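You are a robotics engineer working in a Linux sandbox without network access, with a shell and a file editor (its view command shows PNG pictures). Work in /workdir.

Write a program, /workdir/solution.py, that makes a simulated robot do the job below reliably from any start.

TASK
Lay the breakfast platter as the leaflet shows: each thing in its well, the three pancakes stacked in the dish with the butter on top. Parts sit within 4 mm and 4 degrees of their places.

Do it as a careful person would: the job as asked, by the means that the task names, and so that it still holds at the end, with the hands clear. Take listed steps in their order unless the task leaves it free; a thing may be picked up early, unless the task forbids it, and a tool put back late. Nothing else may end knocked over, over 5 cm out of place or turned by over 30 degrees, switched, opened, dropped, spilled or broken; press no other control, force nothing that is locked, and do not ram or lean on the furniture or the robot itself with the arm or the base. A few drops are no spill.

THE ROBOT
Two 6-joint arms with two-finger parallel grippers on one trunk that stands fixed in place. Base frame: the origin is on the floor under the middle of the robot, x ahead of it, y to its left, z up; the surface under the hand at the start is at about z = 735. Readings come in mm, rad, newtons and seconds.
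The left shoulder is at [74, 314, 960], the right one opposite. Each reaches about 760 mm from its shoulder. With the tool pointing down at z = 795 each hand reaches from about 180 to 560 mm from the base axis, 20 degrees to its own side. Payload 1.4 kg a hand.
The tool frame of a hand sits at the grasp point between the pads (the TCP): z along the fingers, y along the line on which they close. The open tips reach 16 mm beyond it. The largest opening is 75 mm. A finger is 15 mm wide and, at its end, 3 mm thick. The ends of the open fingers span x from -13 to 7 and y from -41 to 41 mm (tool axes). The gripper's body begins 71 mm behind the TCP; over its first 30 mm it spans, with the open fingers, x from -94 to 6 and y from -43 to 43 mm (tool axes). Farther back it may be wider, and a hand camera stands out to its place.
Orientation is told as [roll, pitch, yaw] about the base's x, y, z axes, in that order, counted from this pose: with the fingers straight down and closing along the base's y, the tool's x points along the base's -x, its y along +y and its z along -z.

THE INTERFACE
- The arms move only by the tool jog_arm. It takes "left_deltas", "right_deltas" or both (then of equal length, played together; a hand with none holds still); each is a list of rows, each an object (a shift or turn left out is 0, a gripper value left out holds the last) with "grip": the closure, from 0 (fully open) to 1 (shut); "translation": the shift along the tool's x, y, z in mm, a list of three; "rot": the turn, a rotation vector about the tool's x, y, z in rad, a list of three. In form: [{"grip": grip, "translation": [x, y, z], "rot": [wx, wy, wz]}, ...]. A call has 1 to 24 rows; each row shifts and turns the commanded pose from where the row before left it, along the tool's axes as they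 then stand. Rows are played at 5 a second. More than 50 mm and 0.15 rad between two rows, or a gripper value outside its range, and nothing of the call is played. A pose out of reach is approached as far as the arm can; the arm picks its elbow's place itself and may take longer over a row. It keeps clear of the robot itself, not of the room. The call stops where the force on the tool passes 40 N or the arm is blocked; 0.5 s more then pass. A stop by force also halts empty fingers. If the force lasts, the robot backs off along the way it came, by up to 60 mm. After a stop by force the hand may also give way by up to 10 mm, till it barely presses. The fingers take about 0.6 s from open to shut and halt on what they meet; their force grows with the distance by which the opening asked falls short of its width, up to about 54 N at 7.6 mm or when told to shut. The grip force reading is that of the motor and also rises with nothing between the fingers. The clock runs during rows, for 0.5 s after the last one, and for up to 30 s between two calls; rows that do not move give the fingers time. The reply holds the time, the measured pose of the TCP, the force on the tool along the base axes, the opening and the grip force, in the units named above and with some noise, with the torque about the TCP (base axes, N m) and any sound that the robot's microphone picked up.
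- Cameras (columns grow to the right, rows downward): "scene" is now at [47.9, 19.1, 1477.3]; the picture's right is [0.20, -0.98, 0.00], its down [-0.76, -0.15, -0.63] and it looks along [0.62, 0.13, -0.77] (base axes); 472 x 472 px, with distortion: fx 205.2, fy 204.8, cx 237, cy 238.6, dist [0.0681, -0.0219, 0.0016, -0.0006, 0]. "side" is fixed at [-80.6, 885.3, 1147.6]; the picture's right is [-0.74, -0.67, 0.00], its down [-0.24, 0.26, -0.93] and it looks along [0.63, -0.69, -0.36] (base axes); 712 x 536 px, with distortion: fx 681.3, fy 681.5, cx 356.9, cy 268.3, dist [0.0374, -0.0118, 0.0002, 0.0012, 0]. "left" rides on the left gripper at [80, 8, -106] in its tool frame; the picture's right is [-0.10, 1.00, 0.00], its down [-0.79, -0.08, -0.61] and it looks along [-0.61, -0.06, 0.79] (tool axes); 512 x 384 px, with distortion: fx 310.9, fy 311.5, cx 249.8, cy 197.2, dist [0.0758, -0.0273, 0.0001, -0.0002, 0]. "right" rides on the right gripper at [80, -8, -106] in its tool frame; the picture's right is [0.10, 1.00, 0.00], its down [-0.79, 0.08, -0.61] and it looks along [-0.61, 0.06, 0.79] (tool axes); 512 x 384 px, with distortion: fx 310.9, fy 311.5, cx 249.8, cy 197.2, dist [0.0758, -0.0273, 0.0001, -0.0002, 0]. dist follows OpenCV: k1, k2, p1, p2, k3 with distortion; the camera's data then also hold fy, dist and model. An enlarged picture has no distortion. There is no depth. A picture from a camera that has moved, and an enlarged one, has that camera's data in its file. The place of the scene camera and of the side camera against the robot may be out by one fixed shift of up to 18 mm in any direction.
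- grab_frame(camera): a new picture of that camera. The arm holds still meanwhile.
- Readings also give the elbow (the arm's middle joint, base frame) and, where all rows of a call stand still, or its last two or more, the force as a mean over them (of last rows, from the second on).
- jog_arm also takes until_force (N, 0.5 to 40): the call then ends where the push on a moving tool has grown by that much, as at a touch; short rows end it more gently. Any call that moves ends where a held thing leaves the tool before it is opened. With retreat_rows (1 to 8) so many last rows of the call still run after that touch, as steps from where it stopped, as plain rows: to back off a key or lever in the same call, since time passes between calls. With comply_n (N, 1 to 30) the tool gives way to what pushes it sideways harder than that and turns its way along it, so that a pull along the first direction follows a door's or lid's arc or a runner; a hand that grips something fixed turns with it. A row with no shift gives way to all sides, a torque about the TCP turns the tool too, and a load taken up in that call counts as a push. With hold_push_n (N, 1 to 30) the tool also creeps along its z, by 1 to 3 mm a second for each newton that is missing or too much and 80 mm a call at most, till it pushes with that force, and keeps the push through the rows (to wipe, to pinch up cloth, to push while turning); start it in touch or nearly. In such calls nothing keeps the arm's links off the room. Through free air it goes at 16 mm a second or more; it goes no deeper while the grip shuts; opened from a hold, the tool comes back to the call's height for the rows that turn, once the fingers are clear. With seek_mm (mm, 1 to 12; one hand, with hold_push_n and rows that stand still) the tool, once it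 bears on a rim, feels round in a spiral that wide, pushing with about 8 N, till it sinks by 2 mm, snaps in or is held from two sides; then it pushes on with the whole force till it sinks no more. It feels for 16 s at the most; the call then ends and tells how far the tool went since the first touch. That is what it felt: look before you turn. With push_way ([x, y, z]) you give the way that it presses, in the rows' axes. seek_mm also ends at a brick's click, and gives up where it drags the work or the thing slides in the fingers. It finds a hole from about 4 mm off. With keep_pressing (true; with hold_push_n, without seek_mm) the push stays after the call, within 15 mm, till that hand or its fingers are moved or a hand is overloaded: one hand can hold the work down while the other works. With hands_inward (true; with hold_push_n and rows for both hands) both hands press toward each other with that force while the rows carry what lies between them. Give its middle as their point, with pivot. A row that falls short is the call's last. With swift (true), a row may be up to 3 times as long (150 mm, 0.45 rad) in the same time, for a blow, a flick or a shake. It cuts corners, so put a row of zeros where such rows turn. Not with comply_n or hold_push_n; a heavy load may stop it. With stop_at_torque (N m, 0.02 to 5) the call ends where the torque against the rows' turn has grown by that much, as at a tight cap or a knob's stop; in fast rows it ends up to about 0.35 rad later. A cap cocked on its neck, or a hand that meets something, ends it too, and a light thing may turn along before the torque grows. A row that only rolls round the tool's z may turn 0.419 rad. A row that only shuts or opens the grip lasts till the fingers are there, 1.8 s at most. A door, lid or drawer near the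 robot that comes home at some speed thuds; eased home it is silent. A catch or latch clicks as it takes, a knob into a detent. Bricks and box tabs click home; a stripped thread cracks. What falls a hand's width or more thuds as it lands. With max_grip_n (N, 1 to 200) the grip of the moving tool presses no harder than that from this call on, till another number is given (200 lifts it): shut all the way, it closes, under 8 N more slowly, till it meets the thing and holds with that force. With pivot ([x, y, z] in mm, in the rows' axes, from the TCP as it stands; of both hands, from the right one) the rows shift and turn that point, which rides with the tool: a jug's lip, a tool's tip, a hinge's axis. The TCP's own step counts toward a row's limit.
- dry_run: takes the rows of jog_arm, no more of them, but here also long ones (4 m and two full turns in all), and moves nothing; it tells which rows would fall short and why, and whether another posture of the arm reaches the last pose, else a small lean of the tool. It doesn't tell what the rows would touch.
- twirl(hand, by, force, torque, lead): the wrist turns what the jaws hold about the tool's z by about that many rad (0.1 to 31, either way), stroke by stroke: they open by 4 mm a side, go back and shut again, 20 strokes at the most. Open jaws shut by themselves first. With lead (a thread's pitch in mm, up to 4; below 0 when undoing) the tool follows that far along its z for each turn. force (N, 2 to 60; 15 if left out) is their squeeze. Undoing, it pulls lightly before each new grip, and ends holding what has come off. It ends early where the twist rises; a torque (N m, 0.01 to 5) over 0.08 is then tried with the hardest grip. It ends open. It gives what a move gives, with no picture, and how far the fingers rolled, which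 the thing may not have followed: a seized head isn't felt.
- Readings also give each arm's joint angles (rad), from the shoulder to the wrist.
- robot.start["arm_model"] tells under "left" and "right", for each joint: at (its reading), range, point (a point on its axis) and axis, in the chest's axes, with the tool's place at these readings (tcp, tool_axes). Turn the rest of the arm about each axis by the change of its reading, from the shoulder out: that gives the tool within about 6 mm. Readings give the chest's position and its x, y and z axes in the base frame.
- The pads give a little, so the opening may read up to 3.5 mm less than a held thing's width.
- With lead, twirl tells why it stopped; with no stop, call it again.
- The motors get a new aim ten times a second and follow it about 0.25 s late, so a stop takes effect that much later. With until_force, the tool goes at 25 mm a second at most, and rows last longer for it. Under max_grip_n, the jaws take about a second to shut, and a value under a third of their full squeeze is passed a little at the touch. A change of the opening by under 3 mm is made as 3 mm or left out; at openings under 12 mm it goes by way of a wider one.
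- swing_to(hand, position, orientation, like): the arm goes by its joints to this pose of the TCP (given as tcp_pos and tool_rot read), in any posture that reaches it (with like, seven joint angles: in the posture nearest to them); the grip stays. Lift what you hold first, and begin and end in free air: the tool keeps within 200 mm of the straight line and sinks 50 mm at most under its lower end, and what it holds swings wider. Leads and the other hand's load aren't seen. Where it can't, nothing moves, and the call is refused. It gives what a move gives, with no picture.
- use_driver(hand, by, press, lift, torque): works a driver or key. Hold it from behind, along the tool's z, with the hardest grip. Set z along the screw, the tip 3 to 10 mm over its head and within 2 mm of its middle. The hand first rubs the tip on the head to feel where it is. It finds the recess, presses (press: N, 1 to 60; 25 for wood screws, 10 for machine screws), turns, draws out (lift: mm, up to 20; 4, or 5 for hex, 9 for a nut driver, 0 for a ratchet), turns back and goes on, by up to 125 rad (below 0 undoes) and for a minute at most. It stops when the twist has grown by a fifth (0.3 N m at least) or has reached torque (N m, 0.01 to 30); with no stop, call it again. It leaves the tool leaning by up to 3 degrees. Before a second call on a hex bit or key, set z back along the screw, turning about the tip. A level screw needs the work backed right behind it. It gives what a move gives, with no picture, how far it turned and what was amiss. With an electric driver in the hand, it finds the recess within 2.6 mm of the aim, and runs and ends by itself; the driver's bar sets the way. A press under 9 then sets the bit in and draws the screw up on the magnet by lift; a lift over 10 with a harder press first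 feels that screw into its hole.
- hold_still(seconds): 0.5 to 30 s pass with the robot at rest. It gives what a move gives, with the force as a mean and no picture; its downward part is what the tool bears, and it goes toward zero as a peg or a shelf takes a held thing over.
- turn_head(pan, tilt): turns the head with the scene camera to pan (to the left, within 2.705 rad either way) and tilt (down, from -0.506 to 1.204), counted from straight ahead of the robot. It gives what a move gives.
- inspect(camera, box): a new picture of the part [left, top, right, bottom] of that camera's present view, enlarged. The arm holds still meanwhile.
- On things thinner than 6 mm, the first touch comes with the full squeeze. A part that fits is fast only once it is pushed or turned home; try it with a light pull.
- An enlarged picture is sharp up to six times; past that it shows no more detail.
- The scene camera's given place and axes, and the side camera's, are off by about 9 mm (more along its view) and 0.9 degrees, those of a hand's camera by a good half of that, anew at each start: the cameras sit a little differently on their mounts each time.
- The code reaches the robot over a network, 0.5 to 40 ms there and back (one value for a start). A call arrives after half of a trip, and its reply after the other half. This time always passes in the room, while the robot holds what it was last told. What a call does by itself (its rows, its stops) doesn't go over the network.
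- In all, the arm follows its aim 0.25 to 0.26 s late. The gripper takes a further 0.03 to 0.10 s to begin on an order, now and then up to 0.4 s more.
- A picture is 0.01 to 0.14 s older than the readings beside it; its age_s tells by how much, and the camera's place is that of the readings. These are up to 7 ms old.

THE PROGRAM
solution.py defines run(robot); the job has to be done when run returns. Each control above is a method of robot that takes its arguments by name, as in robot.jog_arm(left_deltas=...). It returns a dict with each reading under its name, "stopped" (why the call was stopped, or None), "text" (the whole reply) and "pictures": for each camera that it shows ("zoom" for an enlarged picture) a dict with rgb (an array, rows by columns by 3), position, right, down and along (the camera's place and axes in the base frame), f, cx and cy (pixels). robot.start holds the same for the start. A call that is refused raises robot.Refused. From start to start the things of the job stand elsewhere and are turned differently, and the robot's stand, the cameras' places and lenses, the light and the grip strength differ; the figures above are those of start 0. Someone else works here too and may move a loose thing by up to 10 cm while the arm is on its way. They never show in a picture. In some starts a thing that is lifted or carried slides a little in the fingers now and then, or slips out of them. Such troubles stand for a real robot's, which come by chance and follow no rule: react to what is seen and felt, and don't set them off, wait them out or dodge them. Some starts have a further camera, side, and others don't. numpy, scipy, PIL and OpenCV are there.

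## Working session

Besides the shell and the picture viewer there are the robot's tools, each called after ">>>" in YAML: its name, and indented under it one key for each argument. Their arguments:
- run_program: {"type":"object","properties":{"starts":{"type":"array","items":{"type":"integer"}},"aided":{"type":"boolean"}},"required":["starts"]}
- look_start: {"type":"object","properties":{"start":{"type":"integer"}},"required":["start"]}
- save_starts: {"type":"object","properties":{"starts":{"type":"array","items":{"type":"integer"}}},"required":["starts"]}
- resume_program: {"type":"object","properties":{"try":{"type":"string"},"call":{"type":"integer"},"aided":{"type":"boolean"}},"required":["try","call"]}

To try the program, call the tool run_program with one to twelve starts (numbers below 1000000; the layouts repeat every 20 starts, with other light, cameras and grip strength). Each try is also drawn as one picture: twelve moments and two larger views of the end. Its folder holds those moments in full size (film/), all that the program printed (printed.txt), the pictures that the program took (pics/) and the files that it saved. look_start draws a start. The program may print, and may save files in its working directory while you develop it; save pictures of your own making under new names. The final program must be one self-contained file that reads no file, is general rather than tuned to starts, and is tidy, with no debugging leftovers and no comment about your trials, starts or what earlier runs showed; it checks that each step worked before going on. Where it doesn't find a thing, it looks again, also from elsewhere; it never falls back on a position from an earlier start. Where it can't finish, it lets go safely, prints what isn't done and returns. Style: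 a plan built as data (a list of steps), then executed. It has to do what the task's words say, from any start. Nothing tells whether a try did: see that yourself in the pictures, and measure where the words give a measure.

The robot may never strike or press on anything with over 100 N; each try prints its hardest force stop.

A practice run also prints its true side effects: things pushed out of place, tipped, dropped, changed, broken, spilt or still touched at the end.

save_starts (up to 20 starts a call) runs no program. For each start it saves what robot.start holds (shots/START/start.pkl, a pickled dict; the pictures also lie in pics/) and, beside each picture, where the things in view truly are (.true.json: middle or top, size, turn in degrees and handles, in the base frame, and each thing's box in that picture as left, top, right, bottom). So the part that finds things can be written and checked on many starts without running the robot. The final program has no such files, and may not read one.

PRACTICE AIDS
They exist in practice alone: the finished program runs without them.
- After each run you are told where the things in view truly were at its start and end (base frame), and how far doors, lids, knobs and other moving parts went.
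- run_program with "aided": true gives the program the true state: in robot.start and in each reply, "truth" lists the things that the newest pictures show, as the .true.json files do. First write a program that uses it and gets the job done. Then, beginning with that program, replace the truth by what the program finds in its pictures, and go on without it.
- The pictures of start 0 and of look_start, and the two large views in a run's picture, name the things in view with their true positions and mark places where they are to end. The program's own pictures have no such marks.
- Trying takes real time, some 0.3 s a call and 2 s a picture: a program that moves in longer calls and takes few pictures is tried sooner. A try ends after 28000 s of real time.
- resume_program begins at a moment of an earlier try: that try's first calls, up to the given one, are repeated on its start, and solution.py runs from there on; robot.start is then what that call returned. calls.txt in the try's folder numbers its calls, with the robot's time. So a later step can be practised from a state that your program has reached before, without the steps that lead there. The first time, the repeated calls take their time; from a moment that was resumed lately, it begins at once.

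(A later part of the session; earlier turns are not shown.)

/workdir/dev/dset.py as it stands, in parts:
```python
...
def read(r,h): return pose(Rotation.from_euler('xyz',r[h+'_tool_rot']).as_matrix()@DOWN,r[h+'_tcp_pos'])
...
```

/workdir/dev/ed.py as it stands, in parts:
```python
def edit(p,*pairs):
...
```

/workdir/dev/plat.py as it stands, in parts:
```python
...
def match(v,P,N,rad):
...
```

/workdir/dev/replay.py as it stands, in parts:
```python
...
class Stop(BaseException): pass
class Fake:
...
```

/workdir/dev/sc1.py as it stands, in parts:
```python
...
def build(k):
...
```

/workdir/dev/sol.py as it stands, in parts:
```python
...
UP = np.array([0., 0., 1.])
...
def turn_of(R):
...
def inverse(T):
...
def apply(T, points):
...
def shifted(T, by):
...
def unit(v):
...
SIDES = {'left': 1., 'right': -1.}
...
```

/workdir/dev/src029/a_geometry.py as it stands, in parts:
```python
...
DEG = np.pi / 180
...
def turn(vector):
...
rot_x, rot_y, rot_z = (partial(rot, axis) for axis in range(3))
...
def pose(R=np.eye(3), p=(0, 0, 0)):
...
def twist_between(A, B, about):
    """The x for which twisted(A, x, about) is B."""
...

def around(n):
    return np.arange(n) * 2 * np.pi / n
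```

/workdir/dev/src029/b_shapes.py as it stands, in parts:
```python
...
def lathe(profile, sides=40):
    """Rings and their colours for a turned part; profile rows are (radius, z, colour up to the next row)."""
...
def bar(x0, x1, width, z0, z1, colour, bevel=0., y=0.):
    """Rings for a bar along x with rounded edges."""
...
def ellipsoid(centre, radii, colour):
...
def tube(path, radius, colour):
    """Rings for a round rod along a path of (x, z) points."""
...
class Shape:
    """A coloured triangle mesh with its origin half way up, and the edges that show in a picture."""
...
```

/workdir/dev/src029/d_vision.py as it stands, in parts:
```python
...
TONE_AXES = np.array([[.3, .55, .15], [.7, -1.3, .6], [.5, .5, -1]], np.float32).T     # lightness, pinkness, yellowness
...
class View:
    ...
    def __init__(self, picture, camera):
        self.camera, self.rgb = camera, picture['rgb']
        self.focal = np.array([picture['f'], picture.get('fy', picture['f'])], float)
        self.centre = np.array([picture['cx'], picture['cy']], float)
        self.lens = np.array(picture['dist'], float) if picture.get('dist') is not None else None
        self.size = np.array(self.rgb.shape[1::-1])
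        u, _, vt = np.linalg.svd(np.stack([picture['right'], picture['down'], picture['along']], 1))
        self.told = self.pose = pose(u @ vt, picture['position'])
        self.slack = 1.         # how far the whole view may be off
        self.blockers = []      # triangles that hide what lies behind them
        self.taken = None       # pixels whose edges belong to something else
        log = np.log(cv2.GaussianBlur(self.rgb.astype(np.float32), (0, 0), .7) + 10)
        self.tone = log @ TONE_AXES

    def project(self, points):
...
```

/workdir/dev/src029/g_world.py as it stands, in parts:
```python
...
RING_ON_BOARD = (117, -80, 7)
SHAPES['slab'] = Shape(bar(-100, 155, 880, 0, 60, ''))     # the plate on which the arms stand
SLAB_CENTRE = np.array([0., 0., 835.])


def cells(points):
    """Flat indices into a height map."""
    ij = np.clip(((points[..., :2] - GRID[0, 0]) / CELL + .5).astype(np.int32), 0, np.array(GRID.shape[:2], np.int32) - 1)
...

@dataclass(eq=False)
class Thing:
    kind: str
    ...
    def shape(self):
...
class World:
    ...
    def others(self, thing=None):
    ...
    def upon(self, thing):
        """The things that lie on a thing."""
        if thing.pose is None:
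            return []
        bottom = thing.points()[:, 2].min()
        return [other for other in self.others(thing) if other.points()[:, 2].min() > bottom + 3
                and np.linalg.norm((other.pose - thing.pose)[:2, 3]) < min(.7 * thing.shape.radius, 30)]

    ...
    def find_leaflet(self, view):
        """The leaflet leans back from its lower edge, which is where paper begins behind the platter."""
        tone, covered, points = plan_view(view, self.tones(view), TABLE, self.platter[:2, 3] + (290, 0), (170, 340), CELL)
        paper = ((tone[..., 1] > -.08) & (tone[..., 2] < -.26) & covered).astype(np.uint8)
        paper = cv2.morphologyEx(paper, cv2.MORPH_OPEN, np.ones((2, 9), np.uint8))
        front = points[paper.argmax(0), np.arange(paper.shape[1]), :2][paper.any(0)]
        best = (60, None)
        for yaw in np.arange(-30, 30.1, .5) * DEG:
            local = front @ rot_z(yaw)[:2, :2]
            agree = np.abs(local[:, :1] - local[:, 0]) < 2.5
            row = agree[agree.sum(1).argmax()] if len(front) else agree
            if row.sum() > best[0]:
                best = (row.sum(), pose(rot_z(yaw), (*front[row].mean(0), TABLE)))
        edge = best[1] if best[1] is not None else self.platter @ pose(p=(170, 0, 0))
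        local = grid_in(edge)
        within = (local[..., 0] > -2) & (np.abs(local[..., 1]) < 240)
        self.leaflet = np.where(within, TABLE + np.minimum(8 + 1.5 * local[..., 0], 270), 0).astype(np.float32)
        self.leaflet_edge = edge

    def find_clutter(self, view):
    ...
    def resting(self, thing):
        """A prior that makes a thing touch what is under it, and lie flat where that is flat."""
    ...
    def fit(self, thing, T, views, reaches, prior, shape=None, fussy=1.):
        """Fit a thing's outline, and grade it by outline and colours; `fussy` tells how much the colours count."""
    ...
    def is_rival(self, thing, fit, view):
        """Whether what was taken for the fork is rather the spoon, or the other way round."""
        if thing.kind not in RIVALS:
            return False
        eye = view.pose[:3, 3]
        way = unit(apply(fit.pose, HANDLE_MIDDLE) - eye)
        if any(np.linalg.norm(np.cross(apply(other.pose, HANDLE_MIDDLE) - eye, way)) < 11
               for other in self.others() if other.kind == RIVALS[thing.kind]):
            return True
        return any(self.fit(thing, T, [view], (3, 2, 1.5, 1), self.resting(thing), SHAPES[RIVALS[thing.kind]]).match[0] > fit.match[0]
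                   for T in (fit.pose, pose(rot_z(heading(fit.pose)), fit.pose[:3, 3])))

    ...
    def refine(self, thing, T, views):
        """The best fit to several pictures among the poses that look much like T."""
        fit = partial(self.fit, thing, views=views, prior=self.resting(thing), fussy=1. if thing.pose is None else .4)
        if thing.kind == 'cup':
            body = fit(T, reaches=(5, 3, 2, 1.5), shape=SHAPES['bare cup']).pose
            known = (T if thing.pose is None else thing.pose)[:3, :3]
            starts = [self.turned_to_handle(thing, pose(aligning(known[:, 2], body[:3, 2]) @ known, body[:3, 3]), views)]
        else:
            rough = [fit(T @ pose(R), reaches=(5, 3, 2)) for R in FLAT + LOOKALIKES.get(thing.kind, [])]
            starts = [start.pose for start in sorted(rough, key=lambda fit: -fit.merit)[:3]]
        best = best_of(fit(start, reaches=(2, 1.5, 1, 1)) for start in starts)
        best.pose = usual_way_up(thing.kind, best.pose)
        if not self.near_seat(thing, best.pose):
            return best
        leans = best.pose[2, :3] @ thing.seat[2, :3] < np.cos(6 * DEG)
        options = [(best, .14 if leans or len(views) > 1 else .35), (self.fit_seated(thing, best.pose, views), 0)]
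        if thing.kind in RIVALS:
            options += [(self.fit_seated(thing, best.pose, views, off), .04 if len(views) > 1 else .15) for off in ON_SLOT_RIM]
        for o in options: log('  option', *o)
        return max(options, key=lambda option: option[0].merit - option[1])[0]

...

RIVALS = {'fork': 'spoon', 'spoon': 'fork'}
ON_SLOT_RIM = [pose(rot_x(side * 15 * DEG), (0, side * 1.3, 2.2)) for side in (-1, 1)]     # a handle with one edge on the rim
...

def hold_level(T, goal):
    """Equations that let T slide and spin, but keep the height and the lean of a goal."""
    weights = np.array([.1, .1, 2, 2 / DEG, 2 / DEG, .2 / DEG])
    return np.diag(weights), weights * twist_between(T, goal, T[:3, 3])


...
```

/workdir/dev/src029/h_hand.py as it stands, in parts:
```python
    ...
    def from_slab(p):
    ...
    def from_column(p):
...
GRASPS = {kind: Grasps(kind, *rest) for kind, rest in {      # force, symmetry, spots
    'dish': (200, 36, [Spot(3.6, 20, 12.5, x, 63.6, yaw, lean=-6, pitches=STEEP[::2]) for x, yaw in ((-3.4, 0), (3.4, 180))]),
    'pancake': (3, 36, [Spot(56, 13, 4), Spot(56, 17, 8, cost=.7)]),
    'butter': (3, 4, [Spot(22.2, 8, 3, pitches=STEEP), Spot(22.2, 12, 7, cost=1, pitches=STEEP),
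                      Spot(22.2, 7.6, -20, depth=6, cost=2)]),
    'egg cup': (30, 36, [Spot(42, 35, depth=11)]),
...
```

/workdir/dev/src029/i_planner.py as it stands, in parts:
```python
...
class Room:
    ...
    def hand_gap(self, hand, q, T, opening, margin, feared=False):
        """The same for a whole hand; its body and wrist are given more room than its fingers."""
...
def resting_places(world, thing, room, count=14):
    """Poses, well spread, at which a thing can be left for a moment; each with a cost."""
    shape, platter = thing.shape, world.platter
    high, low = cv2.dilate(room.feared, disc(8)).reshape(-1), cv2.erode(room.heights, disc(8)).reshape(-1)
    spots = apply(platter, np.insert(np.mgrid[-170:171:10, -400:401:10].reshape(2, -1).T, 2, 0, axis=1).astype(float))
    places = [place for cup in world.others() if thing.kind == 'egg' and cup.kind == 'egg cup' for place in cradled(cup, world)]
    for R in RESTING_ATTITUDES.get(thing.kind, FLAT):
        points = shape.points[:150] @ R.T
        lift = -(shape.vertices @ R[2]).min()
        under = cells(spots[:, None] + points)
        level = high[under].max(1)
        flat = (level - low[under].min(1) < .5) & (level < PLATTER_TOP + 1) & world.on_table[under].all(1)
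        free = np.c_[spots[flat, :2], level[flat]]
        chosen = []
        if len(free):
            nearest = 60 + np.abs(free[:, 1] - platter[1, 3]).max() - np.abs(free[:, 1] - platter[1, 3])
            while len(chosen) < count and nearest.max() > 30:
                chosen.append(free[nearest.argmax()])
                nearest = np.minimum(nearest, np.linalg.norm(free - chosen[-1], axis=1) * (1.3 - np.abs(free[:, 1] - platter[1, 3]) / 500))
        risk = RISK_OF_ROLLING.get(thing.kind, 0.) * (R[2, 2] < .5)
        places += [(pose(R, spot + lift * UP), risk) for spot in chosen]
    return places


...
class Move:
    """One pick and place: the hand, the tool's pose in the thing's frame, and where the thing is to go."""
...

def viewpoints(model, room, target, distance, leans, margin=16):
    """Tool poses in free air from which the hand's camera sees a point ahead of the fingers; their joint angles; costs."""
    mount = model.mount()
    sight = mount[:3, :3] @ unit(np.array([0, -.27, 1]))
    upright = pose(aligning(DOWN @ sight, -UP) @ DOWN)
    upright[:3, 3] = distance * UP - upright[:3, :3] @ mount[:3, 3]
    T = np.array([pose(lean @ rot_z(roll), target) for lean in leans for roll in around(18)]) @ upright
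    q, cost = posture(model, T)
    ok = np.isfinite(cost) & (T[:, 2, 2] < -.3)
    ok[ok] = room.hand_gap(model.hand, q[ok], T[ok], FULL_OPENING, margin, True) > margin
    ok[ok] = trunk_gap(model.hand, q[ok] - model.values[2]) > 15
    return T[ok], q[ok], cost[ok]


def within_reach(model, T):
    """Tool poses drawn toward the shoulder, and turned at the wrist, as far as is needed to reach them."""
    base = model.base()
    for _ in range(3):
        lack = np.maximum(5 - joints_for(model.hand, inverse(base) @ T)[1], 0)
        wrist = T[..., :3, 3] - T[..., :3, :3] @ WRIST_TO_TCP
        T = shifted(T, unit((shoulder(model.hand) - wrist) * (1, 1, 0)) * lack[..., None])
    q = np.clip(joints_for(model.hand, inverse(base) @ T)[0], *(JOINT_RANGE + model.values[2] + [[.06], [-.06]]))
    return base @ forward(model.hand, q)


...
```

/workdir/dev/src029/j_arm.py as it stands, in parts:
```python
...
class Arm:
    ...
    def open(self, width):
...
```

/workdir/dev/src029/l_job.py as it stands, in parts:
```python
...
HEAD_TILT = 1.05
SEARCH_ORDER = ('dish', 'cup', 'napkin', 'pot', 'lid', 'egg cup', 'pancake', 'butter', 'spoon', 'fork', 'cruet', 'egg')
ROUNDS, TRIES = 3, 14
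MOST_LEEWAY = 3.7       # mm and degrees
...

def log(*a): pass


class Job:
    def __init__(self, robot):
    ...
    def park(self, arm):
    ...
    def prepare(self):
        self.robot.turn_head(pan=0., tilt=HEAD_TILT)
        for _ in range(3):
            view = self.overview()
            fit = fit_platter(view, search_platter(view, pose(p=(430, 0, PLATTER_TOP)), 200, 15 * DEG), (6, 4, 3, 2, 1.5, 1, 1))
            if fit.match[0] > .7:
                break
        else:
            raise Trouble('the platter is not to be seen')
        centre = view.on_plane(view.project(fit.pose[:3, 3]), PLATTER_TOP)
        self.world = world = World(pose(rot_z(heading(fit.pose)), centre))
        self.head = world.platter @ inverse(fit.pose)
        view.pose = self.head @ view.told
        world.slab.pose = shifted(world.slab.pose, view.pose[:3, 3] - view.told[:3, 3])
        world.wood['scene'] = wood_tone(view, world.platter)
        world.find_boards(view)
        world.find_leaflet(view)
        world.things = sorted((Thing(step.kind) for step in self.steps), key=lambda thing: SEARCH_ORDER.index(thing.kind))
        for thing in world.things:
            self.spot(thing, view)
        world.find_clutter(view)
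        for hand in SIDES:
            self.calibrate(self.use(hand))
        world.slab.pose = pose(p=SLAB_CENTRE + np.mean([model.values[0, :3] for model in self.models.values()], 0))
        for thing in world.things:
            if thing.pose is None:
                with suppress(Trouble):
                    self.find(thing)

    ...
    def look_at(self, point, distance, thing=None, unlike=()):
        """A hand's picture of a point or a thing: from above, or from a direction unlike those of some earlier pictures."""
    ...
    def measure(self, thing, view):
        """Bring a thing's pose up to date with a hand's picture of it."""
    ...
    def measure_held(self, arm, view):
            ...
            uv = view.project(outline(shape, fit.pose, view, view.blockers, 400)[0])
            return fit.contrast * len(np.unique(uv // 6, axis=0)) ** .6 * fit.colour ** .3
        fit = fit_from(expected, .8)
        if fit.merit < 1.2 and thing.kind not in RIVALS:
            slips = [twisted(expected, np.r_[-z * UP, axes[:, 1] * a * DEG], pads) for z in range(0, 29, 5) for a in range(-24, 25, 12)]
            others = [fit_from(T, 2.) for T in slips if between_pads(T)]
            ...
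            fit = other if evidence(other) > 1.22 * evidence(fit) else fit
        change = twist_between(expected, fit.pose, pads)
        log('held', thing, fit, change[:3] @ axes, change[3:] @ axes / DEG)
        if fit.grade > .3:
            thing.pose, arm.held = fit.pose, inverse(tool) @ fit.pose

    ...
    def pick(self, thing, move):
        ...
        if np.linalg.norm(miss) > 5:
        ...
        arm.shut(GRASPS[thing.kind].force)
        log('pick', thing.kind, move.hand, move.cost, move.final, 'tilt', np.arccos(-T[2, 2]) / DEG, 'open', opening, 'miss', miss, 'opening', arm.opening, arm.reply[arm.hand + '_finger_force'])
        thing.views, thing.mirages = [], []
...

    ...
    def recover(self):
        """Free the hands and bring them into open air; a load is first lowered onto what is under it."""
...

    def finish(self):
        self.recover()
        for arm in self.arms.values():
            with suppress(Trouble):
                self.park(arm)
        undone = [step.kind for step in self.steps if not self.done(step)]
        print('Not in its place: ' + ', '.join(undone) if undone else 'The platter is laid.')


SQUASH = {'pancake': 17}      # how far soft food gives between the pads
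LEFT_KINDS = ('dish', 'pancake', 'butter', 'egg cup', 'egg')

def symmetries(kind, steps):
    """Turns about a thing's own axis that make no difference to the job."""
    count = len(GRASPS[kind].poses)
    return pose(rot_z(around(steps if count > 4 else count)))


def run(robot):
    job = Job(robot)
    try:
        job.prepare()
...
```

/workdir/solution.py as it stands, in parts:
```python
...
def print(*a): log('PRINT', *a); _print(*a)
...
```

```bash
cd /workdir/dev && cat > src/c_parts.py <<'EOF'

# Rows of (radius, z, colour up to the next row).
PROFILES = {
    'dish': [(0, 0, 'blue'), (54, 0, 'blue'), (54, 4.2, 'blue'), (64, 7.8, 'blue'), (66.1, 26, 'blue'), (64.8, 27, 'blue'),
             (62.5, 26, 'blue'), (60.6, 9.9, 'blue'), (53, 6, 'blue'), (0, 6, '')],
    'pancake': [(0, 0, 'crust'), (25.1, 0, 'crumb'), (27.6, 2.8, 'crumb'), (28.2, 7, 'crumb'), (28, 17, 'crumb'),
                (26.9, 21.5, 'crumb'), (25.6, 24, 'crust'), (0, 24, '')],
    'egg cup': [(0, 0, 'white'), (20, 0, 'white'), (20, 4.4, 'white'), (10.6, 10, 'white'), (10, 15.6, 'white'),
                (17.1, 25, 'white'), (21.1, 36.8, 'white'), (20, 38, 'white'), (17.8, 38, 'white'), (14, 26.5, 'white'),
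                (0, 22, '')],
    'egg': [(21 * np.sin(a) * (1 + .21 * np.cos(a) - .03 * np.cos(a) ** 3), 27.1 * (1 - np.cos(a)), 'shell')
            for a in np.linspace(0, np.pi, 19)],
    'cup': [(0, 0, 'blue'), (23.8, 0, 'blue'), (24, 4, 'blue'), (27.8, 9.9, 'blue'), (29.5, 57.8, 'blue'),
            (28.4, 58.8, 'blue'), (26.9, 57.8, 'blue'), (25, 9, 'blue'), (0, 9, '')],
    'cruet': [(0, 0, 'amber'), (20, 0, 'amber'), (20.9, 1, 'amber'), (20.8, 43.7, 'amber'), (17.9, 53, 'amber'),
              (13.7, 57.7, 'amber'), (8.7, 62.1, 'amber'), (8.8, 75.8, 'amber'), (9.9, 78, 'amber'), (7.1, 78, 'cork'),
              (8.6, 90, 'cork'), (0, 90, '')],
    'pot': [(0, 0, 'white'), (22, 0, 'white'), (23, 1.4, 'white'), (22.9, 39.9, 'white'), (19.4, 39.7, 'white'),
            (19.5, 29.8, 'jam'), (0, 29.8, '')],
    'lid': [(0, 0, 'white'), (17.7, 0, 'white'), (18, 6, 'white'), (24, 6, 'white'), (24.1, 8.8, 'white'), (5.4, 13.5, 'red'),
            (6.9, 19.6, 'red'), (7.4, 24.3, 'red'), (4.2, 27, 'red'), (0, 27, '')],
    'napkin': [(0, 0, 'red'), (15.45, 0, 'red'), (15.45, 55.4, 'band'), (16.3, 55.7, 'band'), (16.3, 74.3, 'band'),
               (15.45, 74.6, 'red'), (15.45, 130, 'red'), (0, 130, '')],
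    'ring': [(0, 0, 'green'), (15, 0, 'green'), (18, 14, 'green'), (15.5, 14, 'green'), (13, 3, 'green'), (0, 3, '')],
}
# The rows of each profile that show as lines.
CREASES = {'dish': (4, 6, 7), 'pancake': (1, 6), 'egg cup': (8, 9), 'cup': (4, 6), 'pot': (3, 4, 5), 'napkin': (3, 4),
           'cruet': (9,), 'ring': (3,)}
CUP_HANDLE = tube([(29, 48.7), (38, 48.8), (44.1, 46.1), (45.9, 39.1), (45, 29.2), (41.7, 23.9), (35.9, 22), (28, 19.9)],
                  2.9, 'blue')
HANDLE = bar(-75.5, 8, 19.2, 0, 15.8, 'handle', 3.3), bar(8, 32, 5.6, 6.4, 9.4, 'steel')        # of the fork and the spoon
HANDLE_MIDDLE = np.array([-34., 0, 0])
FORK_ROOT = bar(32.2, 44.2, 19.4, 6.4, 9.4, 'steel')
TINES = [bar(44.2, 76, 2.8, 6.4, 9.4, 'steel', y=y) for y in (-8.3, -2.75, 2.75, 8.3)]

SHAPES = {name: Shape(lathe(profile), creases=CREASES.get(name, ())) for name, profile in PROFILES.items()}
SHAPES['bare cup'] = SHAPES['cup']
SHAPES['cup'] = Shape(lathe(PROFILES['cup']), CUP_HANDLE, creases=CREASES['cup'])
SHAPES['butter'] = Shape(bar(-11.1, 11.1, 22.2, 0, 15.2, 'butter', 1.5))
SHAPES['spoon'] = Shape(*HANDLE, ellipsoid((53.1, 0, 9), (23.1, 14.1, 4.8), 'steel'))
SHAPES['fork'] = Shape(*HANDLE, FORK_ROOT, *TINES)
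SHAPES['fork'].rough = Shape(*HANDLE, FORK_ROOT)
SHAPES['slab'] = Shape(bar(-100, 155, 880, 0, 60, ''))      # the plate on which the arms stand

# Lightness, pinkness and yellowness against those of the platter's wood, and how much each varies.
COLOURS = {
    'wood': ((-.05, 0, -.01), (.3, .035, .08)), 'green': ((.19, -.16, -.35), (.35, .035, .05)),
    'amber': ((-.45, .01, .26), (.3, .08, .2)), 'band': ((.2, .01, -.35), (.25, .04, .05)),
    'blue': ((-.25, -.04, -.7), (.6, .06, .12)), 'butter': ((.28, -.15, -.09), (.3, .045, .1)),
    'cork': ((.14, -.045, -.1), (.3, .035, .07)), 'crumb': ((.1, -.08, -.13), (.28, .05, .1)),
    'crust': ((-.09, .07, .155), (.2, .05, .09)), 'handle': ((-.5, .06, -.22), (.25, .05, .07)),
    'jam': ((-.85, .6, -.11), (.35, .22, .13)), 'red': ((-.32, .41, -.13), (.28, .14, .13)),
    'shell': ((0, .015, .015), (.28, .03, .08)), 'steel': ((.2, .02, -.455), (.45, .035, .07)),
    'white': ((.28, .02, -.45), (.3, .035, .06)),
}

FLAT, ON_EDGE = [np.eye(3)], [rot_x(np.pi / 2)]
STANDING, TOPPLED = tilts((0, 1), (20, 6)), tilts((45, 8), (70, 12), (95, 14), (120, 10), (155, 6), (180, 1))
# For each kind, in the order of the search: the colour that it is sought by, its likely attitudes, and the less likely ones.
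LOOKS = {
    'dish': ('blue', tilts((0, 1), (10, 6)), tilts((20, 8), (40, 8))),
    'cup': ('blue', spun(FLAT, 18), spun([R @ rot_z(a) for R in (rot_x(.35), rot_x(np.pi / 2)) for a in around(6)], 10)),
    'napkin': ('red', spun([rot_y(np.pi / 2)], 24, np.pi), spun([rot_y(1.35)], 36) + FLAT),
    'pot': ('jam', STANDING, TOPPLED),
    'lid': ('red', STANDING, TOPPLED),
    'egg cup': ('white', STANDING, TOPPLED),
    'pancake': ('crust', STANDING, tilts((45, 8), (90, 12))),
    'butter': ('butter', spun(FLAT, 6, np.pi / 2),
               [T @ R for T in tilts((25, 6)) for R in spun(FLAT, 4, np.pi / 2)] + spun(ON_EDGE, 8, np.pi)),
    'spoon': ('handle', spun(FLAT, 48), spun(ON_EDGE, 48)),
    'fork': ('handle', spun(FLAT, 48), spun(ON_EDGE, 48)),
    'cruet': ('amber', STANDING + tilts((90, 24)), tilts((45, 10), (75, 18))),
    'egg': ('shell', tilts((0, 1), (45, 5), (95, 8)), tilts((135, 5), (180, 1))),
}
# Turns about a thing's own axes that change its outline little.
LOOKALIKES = {'egg': tilts((40, 6), (80, 8), (130, 6), (180, 1)), 'butter': tilts((18, 6))}
RIVALS = {'fork': 'spoon', 'spoon': 'fork'}                         # kinds that look much alike
BOXES = ('butter', 'fork', 'spoon')                                 # kinds that can rest on any of six faces
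BEARS = {'dish': set(LOOKS) - {'cup'}, 'pancake': {'butter'}}       # what is searched for on top of each kind
SQUASH = {'pancake': 17}                                            # how far soft food gives between the pads

EOF
python - <<'EOF'
from ed import edit
edit('a_geometry.py',
 ("""def around(n):
    return np.arange(n) * 2 * np.pi / n
""","""def around(n):
    return np.arange(n) * 2 * np.pi / n


def tilts(*rings):
    \"\"\"Rotations that lean the z axis; each ring is (degrees, number of directions).\"\"\"
    return [turn(deg * DEG * np.array([np.cos(a), np.sin(a), 0])) for deg, n in rings for a in around(n)]


def spun(rotations, n, period=2 * np.pi):
    \"\"\"Each rotation in n headings.\"\"\"
    return [rot_z(a) @ R for a in np.arange(n) * period / n for R in rotations]
"""))
edit('g_world.py',
 ("SHAPES['slab'] = Shape(bar(-100, 155, 880, 0, 60, ''))     # the plate on which the arms stand\n",""),
 ("SLAB_CENTRE = np.array([0., 0., 835.])\n","""SLAB_CENTRE = np.array([0., 0., 835.])
ON_SLOT_RIM = [pose(rot_x(side * 15 * DEG), (0, side * 1.3, 2.2)) for side in (-1, 1)]     # a handle with one edge on the rim
SURE, LIKELY, CLEAR, FOUND = .88, .75, .68, .5      # grades of a fit
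LEAST_GRADE = {'egg': CLEAR}                        # from near by; the wood's grain can pass for a faint egg
"""),
 (("RIVALS = {'fork'","def hold_level"),""))
s=open('src/g_world.py').read()
i=s.index('def hold_level'); tail=s[i:]; s=s[:i].rstrip('\n')+'\n'
j=s.index('@dataclass(eq=False)\nclass Thing')
s=s[:j]+tail.rstrip('\n')+'\n\n\n'+s[j:]
open('src/g_world.py','w').write(s)
edit('l_job.py',
 ("SEARCH_ORDER = ('dish', 'cup', 'napkin', 'pot', 'lid', 'egg cup', 'pancake', 'butter', 'spoon', 'fork', 'cruet', 'egg')\n",
  "LEFT_KINDS = ('dish', 'pancake', 'butter', 'egg cup', 'egg')    # for these, a search by hand begins on the left\n"),
 ("SEARCH_ORDER.index(thing.kind)","list(LOOKS).index(thing.kind)"),
 (("SQUASH = {'pancake'","def run(robot)"),""))
s=open('src/h_hand.py').read().rstrip('\n')+'''


def symmetries(kind, steps):
    """Turns about a thing's own axis that make no difference to the job."""
    count = len(GRASPS[kind].poses)
    return pose(rot_z(around(steps if count > 4 else count)))

'''
open('src/h_hand.py','w').write(s)
EOF
grep -n 'log(' src/*.py | wc -l;  for f in src/*.py; do grep -nv 'log(' $f | awk -v f=$f -F: 'length($0)-length($1)-1>130 {print f": "$0}'; done
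```

```text
17
src/d_vision.py: 81:    """Points on the shape's visible edges, their directions, their keys (see find_edges), and the share of all that is in sight."""
src/g_world.py: 279:        """The pixels that may show a thing: the table's working area, less what is known there but for tops that it may lie on."""
src/g_world.py: 365:        """Whether a fit can be believed: enough in sight, not within the leaflet, nor where the head's camera was mistaken before."""
src/g_world.py: 382:        return any(self.fit(thing, T, [view], (3, 2, 1.5, 1), self.resting(thing), SHAPES[RIVALS[thing.kind]]).match[0] > fit.match[0]
src/h_hand.py: 46:    return np.minimum.reduce([from_slab(points) - 16, from_slab(motors) - 62, from_column(points) - 66, from_column(motors) - 130])
src/i_planner.py: 87:RISK_OF_ROLLING = {'egg': 4., 'cruet': .7, 'cup': 12., 'pot': 25., 'egg cup': 12.}      # the cost of putting a thing down on its side
src/i_planner.py: 94:    return [(pose(R, cup.pose[:3, 3] + (34.4 - 3 * R[2, 2] ** 2) * UP + 4.6 * R[:, 2]), 0.) for R in tilts((25, 8), (50, 12), (75, 12))]
src/i_planner.py: 115:                nearest = np.minimum(nearest, np.linalg.norm(free - chosen[-1], axis=1) * (1.3 - np.abs(free[:, 1] - platter[1, 3]) / 500))
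src/i_planner.py: 167:    move = Move(list(SIDES)[hand], inverse(thing.pose) @ tools[variant, grasp], inverse(table.poses[variant % len(table.poses), grasp]),
src/j_arm.py: 100:                parts = int(max(np.linalg.norm(step[:3, 3]) / 40, np.linalg.norm(turn_of(step)) / .12, np.abs(change).max() / .2)) + 1
src/l_job.py: 10:PECKS = ([(0, 0), (0, 0)], [(0, 0), (1.5, 0), (-1.5, 0)], [(0, 0), (0, 1.5), (0, -1.5)], [(2, 2), (-2, -2), (-2, 2), (2, -2), (0, 0)])
src/l_job.py: 160:        origin = np.array([0, y + 400 * (1 if thing.kind in LEFT_KINDS else -1), 0]) if thing.last_seen is None else thing.last_seen
src/l_job.py: 161:        for spot in sorted(spots + [origin] * (thing.last_seen is not None), key=lambda spot: np.linalg.norm((spot - origin)[:2])):
src/l_job.py: 177:            costs += [-6 * unhidden(eye, surface, world.hiding(eye, point, thing.shape.radius, thing)).mean() for eye in point + distance * ways]
src/l_job.py: 246:                self.measure(thing, self.look_at(thing.pose[:3, 3], 140 + 2 * max(thing.shape.radius / 1.5, 25), thing, thing.views))
src/l_job.py: 272:            slips = [twisted(expected, np.r_[-z * UP, axes[:, 1] * a * DEG], pads) for z in range(0, 29, 5) for a in range(-24, 25, 12)]
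src/l_job.py: 453:        spare = next((spare for spare in (16, 12, 8) if room.hand_gap(arm.hand, arm.q, shifted(T, 2 * UP), width + spare, 2) > .8), 6)
```

```bash
cd /workdir/dev && python - <<'EOF'
from ed import edit
edit('d_vision.py',
 ('''"""Points on the shape's visible edges, their directions, their keys (see find_edges), and the share of all that is in sight."""''',
  '''"""Points on the shape's visible edges, their directions, their keys (see find_edges), and the share in sight."""'''),
 ("""        log = np.log(cv2.GaussianBlur(self.rgb.astype(np.float32), (0, 0), .7) + 10)
        self.tone = log @ TONE_AXES
""","""        self.tone = np.log(cv2.GaussianBlur(self.rgb.astype(np.float32), (0, 0), .7) + 10) @ TONE_AXES
"""))
edit('g_world.py',
 ('''"""The pixels that may show a thing: the table's working area, less what is known there but for tops that it may lie on."""''',
  '''"""The pixels that may show a thing: the free part of the working area, and the tops that it may lie on."""'''),
 ('''"""Whether a fit can be believed: enough in sight, not within the leaflet, nor where the head's camera was mistaken before."""''',
  '''"""Whether a fit can be believed: enough in sight, not within the leaflet, nor where the head was misled before."""'''),
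 ("""        eye = view.pose[:3, 3]
        way = unit(apply(fit.pose, HANDLE_MIDDLE) - eye)
        if any(np.linalg.norm(np.cross(apply(other.pose, HANDLE_MIDDLE) - eye, way)) < 11
               for other in self.others() if other.kind == RIVALS[thing.kind]):
            return True
        return any(self.fit(thing, T, [view], (3, 2, 1.5, 1), self.resting(thing), SHAPES[RIVALS[thing.kind]]).match[0] > fit.match[0]
""","""        eye, rival = view.pose[:3, 3], RIVALS[thing.kind]
        way = unit(apply(fit.pose, HANDLE_MIDDLE) - eye)
        if any(np.linalg.norm(np.cross(apply(other.pose, HANDLE_MIDDLE) - eye, way)) < 11
               for other in self.others() if other.kind == rival):
            return True
        return any(self.fit(thing, T, [view], (3, 2, 1.5, 1), self.resting(thing), SHAPES[rival]).match[0] > fit.match[0]
"""),
 ("        for o in options: log('  option', *o)\n","        log('  options', *options)\n"))
edit('h_hand.py',
 ("    return np.minimum.reduce([from_slab(points) - 16, from_slab(motors) - 62, from_column(points) - 66, from_column(motors) - 130])",
  "    return np.minimum.reduce([from_slab(points) - 16, from_slab(motors) - 62,\n                              from_column(points) - 66, from_column(motors) - 130])"))
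edit('i_planner.py',
 ("RISK_OF_ROLLING = {'egg': 4., 'cruet': .7, 'cup': 12., 'pot': 25., 'egg cup': 12.}      # the cost of putting a thing down on its side",
  "# The cost of putting a thing down on its side.\nRISK_OF_ROLLING = {'egg': 4., 'cruet': .7, 'cup': 12., 'pot': 25., 'egg cup': 12.}"),
 ("4.6 * R[:, 2]), 0.) for R in tilts(","4.6 * R[:, 2]), 0.)\n            for R in tilts("),
 ("""            nearest = 60 + np.abs(free[:, 1] - platter[1, 3]).max() - np.abs(free[:, 1] - platter[1, 3])
""","""            aside = np.abs(free[:, 1] - platter[1, 3])
            nearest = 60 + aside.max() - aside
"""),
 ("(1.3 - np.abs(free[:, 1] - platter[1, 3]) / 500))","(1.3 - aside / 500))"),
 (("    move = Move(list(SIDES)[hand]","def viewpoints"),
  """    log('cost', total.min())
    return Move(list(SIDES)[hand], inverse(thing.pose) @ tools[variant, grasp],
                inverse(table.poses[variant % len(table.poses), grasp]), table.width[grasp], target, target is goal)


"""))
edit('j_arm.py',
 ("""                parts = int(max(np.linalg.norm(step[:3, 3]) / 40, np.linalg.norm(turn_of(step)) / .12, np.abs(change).max() / .2)) + 1
""","""                size = max(np.linalg.norm(step[:3, 3]) / 40, np.linalg.norm(turn_of(step)) / .12, np.abs(change).max() / .2)
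                parts = int(size) + 1
"""))
edit('l_job.py',
 ("[(0, 0), (0, 1.5), (0, -1.5)], [(2, 2),","[(0, 0), (0, 1.5), (0, -1.5)],\n         [(2, 2),"),
 (("        origin = np.array([0, y + 400","            if thing.pose is None:\n                with suppress(Trouble):\n                    self.spot(thing, self.look_at"),
  """        origin = np.array([0, y + (400 if thing.kind in LEFT_KINDS else -400), 0])
        if thing.last_seen is not None:
            origin = thing.last_seen
            spots.append(origin)
        for spot in sorted(spots, key=lambda spot: np.linalg.norm((spot - origin)[:2])):
"""),
 ("thing.shape.radius, thing)).mean() for eye in point + distance * ways]","thing.shape.radius, thing)).mean()\n                      for eye in point + distance * ways]"),
 ("""        for _ in range(3):
            if sum(view.camera != 'scene' for view in thing.views) < (3 if thing.kind == 'egg' else 2):
                self.measure(thing, self.look_at(thing.pose[:3, 3], 140 + 2 * max(thing.shape.radius / 1.5, 25), thing, thing.views))
""","""        distance = 140 + 2 * max(thing.shape.radius / 1.5, 25)
        for _ in range(3):
            if sum(view.camera != 'scene' for view in thing.views) < (3 if thing.kind == 'egg' else 2):
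                self.measure(thing, self.look_at(thing.pose[:3, 3], distance, thing, thing.views))
"""),
 ("pads) for z in range(0, 29, 5) for a","pads)\n                     for z in range(0, 29, 5) for a"),
 ("""        spare = next((spare for spare in (16, 12, 8) if room.hand_gap(arm.hand, arm.q, shifted(T, 2 * UP), width + spare, 2) > .8), 6)
""","""        spare = next((spare for spare in (16, 12, 8)
                      if room.hand_gap(arm.hand, arm.q, shifted(T, 2 * UP), width + spare, 2) > .8), 6)
"""),
 ("move.cost, ",""),
 ("def log(*a): pass\n\n\n",""),
 ("""    def finish(self):
        self.recover()
        for arm in self.arms.values():
            with suppress(Trouble):
                self.park(arm)
""","""    def finish(self):
        \"\"\"Take the hands clear, and tell how the job stands.\"\"\"
        with suppress(self.robot.Refused):
            self.recover()
        for arm in self.arms.values():
            with suppress(Trouble, self.robot.Refused):
                self.park(arm)
"""))
EOF
cat > build.sh <<'EOF'
#!/bin/bash
# usage: build.sh [extra.py]  -> dev/sol.py (library, with log calls) and solution.py (clean when no extras are given)
cd /workdir/dev; (cat src/*.py; echo; echo 'def log(*a): pass') > sol.py
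if [ $# -gt 0 ]; then cat sol.py "$@" > ../solution.py; else cat src/*.py | grep -v '^ *log(' | python -c "
import sys,re
s=sys.stdin.read()
s=re.sub(r'\n+(# -{20,})', r'\n\n\n\1', s, flags=0).replace('Rotation\n\n\n# ---','Rotation\n\n# ---')
s=re.sub(r'\n{4,}', '\n\n\n', s).rstrip('\n')+'\n'
sys.stdout.write(s)" > ../solution.py; fi
EOF
bash build.sh; cd /workdir; wc solution.py; grep -n 'log\b\|TODO\|pickle\|open(' solution.py | head; awk 'length>130' solution.py | wc -l; python - <<'EOF'
import ast,re,collections
s=open('/workdir/solution.py').read()
t=ast.parse(s)
names=collections.Counter(re.findall(r'[A-Za-z_]\w*',s))
for n in ast.walk(t):
    if isinstance(n,(ast.FunctionDef,ast.ClassDef)) and names[n.name]<2 and not n.name.startswith('__'): print('unused',n.name)
for n in t.body:
    if isinstance(n,ast.Assign):
        for x in ast.walk(n.targets[0]):
            if isinstance(x,ast.Name) and names[x.id]<2: print('unused',x.id)
    if isinstance(n,(ast.Import,ast.ImportFrom)):
        for a in n.names:
            if names[a.asname or a.name]<2: print('unused import',a.name)
# attributes set but never read
st=set();ld=set()
for n in ast.walk(t):
    if isinstance(n,ast.Attribute): (st if isinstance(n.ctx,ast.Store) else ld).add(n.attr)
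print('attrs never read',st-ld)
# locals never read
for f in ast.walk(t):
    if isinstance(f,ast.FunctionDef):
        st={n.id for n in ast.walk(f) if isinstance(n,ast.Name) and isinstance(n.ctx,ast.Store)}|{a.arg for a in f.args.args}
        ld={n.id for n in ast.walk(f) if isinstance(n,ast.Name) and isinstance(n.ctx,ast.Load)}
        if st-ld-{'_','self'}: print(f.name,st-ld-{'_','self'})
import builtins
g={};exec(s,g)
for f in ast.walk(t):
    if isinstance(f,ast.Name) and isinstance(f.ctx,ast.Load):
        pass
allst={n.id for n in ast.walk(t) if isinstance(n,ast.Name) and isinstance(n.ctx,ast.Store)}|{a.arg for n in ast.walk(t) if isinstance(n,ast.arguments) for a in n.args+n.kwonlyargs+[x for x in (n.vararg,n.kwarg) if x]}|{n.name for n in ast.walk(t) if isinstance(n,(ast.FunctionDef,ast.ExceptHandler))}
print('undefined',{n.id for n in ast.walk(t) if isinstance(n,ast.Name)}-allst-set(g)-set(dir(builtins)))
EOF
```

```text
  2375  16005 124651 solution.py
307:        self.tone = np.log(cv2.GaussianBlur(self.rgb.astype(np.float32), (0, 0), .7) + 10) @ TONE_AXES
1759:    def open(self, width):
2260:        arm.open(max(width + spare, 13))
2262:        arm.open(FULL_OPENING)
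2342:                    arm.open(min(arm.opening + 14, FULL_OPENING))
0
attrs never read {'leaflet_edge'}
measure_held {'change'}
undefined set()
```

```bash
cd /workdir/dev && python - <<'EOF'
from ed import edit
edit('g_world.py',("        self.leaflet_edge = edge\n",""))
edit('l_job.py',("        change = twist_between(expected, fit.pose, pads)\n        log('held', thing, fit, change[:3] @ axes, change[3:] @ axes / DEG)\n",
 "        log('held', thing, fit, twist_between(expected, fit.pose, pads)[:3] @ axes, twist_between(expected, fit.pose, pads)[3:] @ axes / DEG)\n"))
EOF
sed -i 's/arm\.open(/arm.open_to(/; s/def open(self, width)/def open_to(self, width)/' src/l_job.py src/j_arm.py; grep -n 'open(\|open_to' src/*.py hook.py snap.py drop.py | cut -c1-150; bash build.sh; ls; cat replay.py 2>/dev/null | head -40; ls ../runs/029_start72 | head
```

```text
src/j_arm.py:217:    def open_to(self, width):
src/l_job.py:458:        arm.open_to(max(width + spare, 13))
src/l_job.py:461:        arm.open_to(FULL_OPENING)
src/l_job.py:542:                    arm.open_to(min(arm.opening + 14, FULL_OPENING))
hook.py:32:        pickle.dump((dict(robot.start), CALLS), open('calls.pkl', 'wb')); open('log.txt', 'w').write('\n'.join(LINES) + '\n')
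snap.py:26:        if not REPLAY: pickle.dump(SNAPS, open('snaps.pkl', 'wb'))
drop.py:27:        if s.load is not None: s.open(s.opening + 12)
a9.py
a9b.py
aims.py
anch_017_1.pkl
anch_017_18.pkl
anch_017_2.pkl
anch_017_3.pkl
bm1.py
brief.py
build.sh
cal.py
cal20.pkl
cam.py
clear.py
cmp.py
col.pkl
cu1.py
cu2.py
cu3.py
data.py
di1.py
drop.py
dset.py
ed.py
eg7.py
exp1.py
exp10.py
exp11.py
exp2.py
exp3.py
exp4.py
exp5.py
exp6.py
exp7.py
exp8.py
exp9.py
exp_body.py
f1.py
f2.py
f3.py
f4.py
f5.py
f6.py
f7.py
fitbody.py
fitbody2.py
fitplay.py
fr.py
fr2.py
fr3.py
g1.py
g2.py
gr1.py
gs1.py
harness.py
he1.py
he2.py
he3.py
he4.py
he5.py
he6.py
hook.py
judge.py
kin.py
load.py
mem1.py
mkanch.py
models20.pkl
mv1.py
nw1.py
op2.py
op3.py
p1.py
p2.py
p3.py
par.sh
ph1.py
plat.py
po1.py
poses14.pkl
r7.sh
refposes.pkl
replay.py
resnap.py
ro1.py
ro2.py
ro3.py
ro4.py
sc1.py
sc2.py
sc3.py
se1.py
show.py
side17.pkl
sl1.py
smoke.py
snap.py
sol.py
sp1.py
sp2.py
sp3.py
sp4.py
sp5.py
src
src029
t1.py
t10.py
t11.py
t2.py
t3.py
t4.py
t44.py
t44b.py
t44c.py
t47.py
t49.py
t5.py
t55.py
t55b.py
t6.py
t7.py
t8.py
t9.py
tools_list.py
track.py
truth.py
v1.py
v2.py
v3.py
v4.py
v5.py
v6.py
v7.py
vis.py
"""python replay.py RUNDIR [ncalls]: run the present code on the logged replies"""
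import sys,pickle,cv2,os,glob
sys.path.insert(0,'/workdir')
class Stop(BaseException): pass
class Fake:
    class Refused(Exception): pass
    def __init__(s,d,n=10**9):
        s.start,s.calls=pickle.load(open(glob.glob(f'/workdir/runs/{d}*')[0]+'/calls.pkl','rb')); s.i=0; s.n=min(n,len(s.calls))
    def __getattr__(s,name):
        def call(**k):
            if s.i>=s.n: raise Stop()
            n,k0,r=s.calls[s.i]
            if n!=name: print('DIVERGED at',s.i,n,name); raise Stop()
            s.i+=1
            if 'refused' in r: raise s.Refused(r['refused'])
            return dict(r,pictures={c:dict(p,rgb=cv2.imdecode(p['rgb'],1)) for c,p in r['pictures'].items()})
        return call
def replay(d,n=10**9,own=True):
    """returns (module namespace, dict of frames' locals by function name)"""
    src=open(glob.glob(f'/workdir/runs/{d}*')[0]+'/solution.py' if own else '/workdir/solution.py').read()
    import types; S=types.ModuleType('S'); sys.modules['S']=S; exec(compile(src,'S','exec'),S.__dict__); S.REPLAY=True; fr={}
    try: S.run(Fake(d,n))
    except Stop as e:
        tb=e.__traceback__
        while tb: fr[tb.tb_frame.f_code.co_name]=tb.tb_frame.f_locals; tb=tb.tb_next
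    return S,fr
if __name__=='__main__':
    S,fr=replay(sys.argv[1],int(sys.argv[2]) if len(sys.argv)>2 else 10**9,False); print('\n'.join(S.LINES))
calls.pkl
calls.txt
film
film.png
log.txt
pics
printed.txt
snaps.pkl
solution.py
```

```bash
cd /workdir/dev && sed -i 's/s\.open(/s.open_to(/' drop.py && cat > same.py <<'EOF'
import sys,time,numpy as np,types
from replay import Fake,Stop
def flat(k):
    if isinstance(k,dict): return [y for x in sorted(k) for y in flat(k[x])]
    if isinstance(k,(list,tuple,np.ndarray)): return [y for x in k for y in flat(x)]
    return [] if isinstance(k,str) else [float(k)]
class F(Fake):
    worst=0
    def __getattr__(s,name):
        c=Fake.__getattr__(s,name)
        def call(**k):
            if s.i<s.n:
                a,b=flat(k),flat(s.calls[s.i][1])
                d=np.abs(np.subtract(a,b)).max() if len(a)==len(b) and a else (0 if not a and not b else 1e9)
                if d>1e-3: print('differs at',s.i,name,d); raise Stop()
            return c(**k)
        return call
S=types.ModuleType('S'); sys.modules['S']=S; exec(compile(open('/workdir/solution.py').read(),'S','exec'),S.__dict__)
f=F(sys.argv[1]); t=time.time()
try: S.run(f)
except Stop: pass
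print(f.i,'of',f.n,time.time()-t)
EOF
(timeout 550 python same.py 029_start72 & timeout 550 python same.py 029_start64; wait) 2>&1 | cut -c1-200 | tail -20
```

```text
The platter is laid.
507 of 507 109.40102887153625
egg cup: the left arm stopped: stopped in row 7 (left hand): the held thing left the tool; the commanded pose is now the measured one
cup: the right arm stopped: stopped in row 7 (right hand): the held thing left the tool; the commanded pose is now the measured one
The platter is laid.
620 of 620 128.291490316391
```

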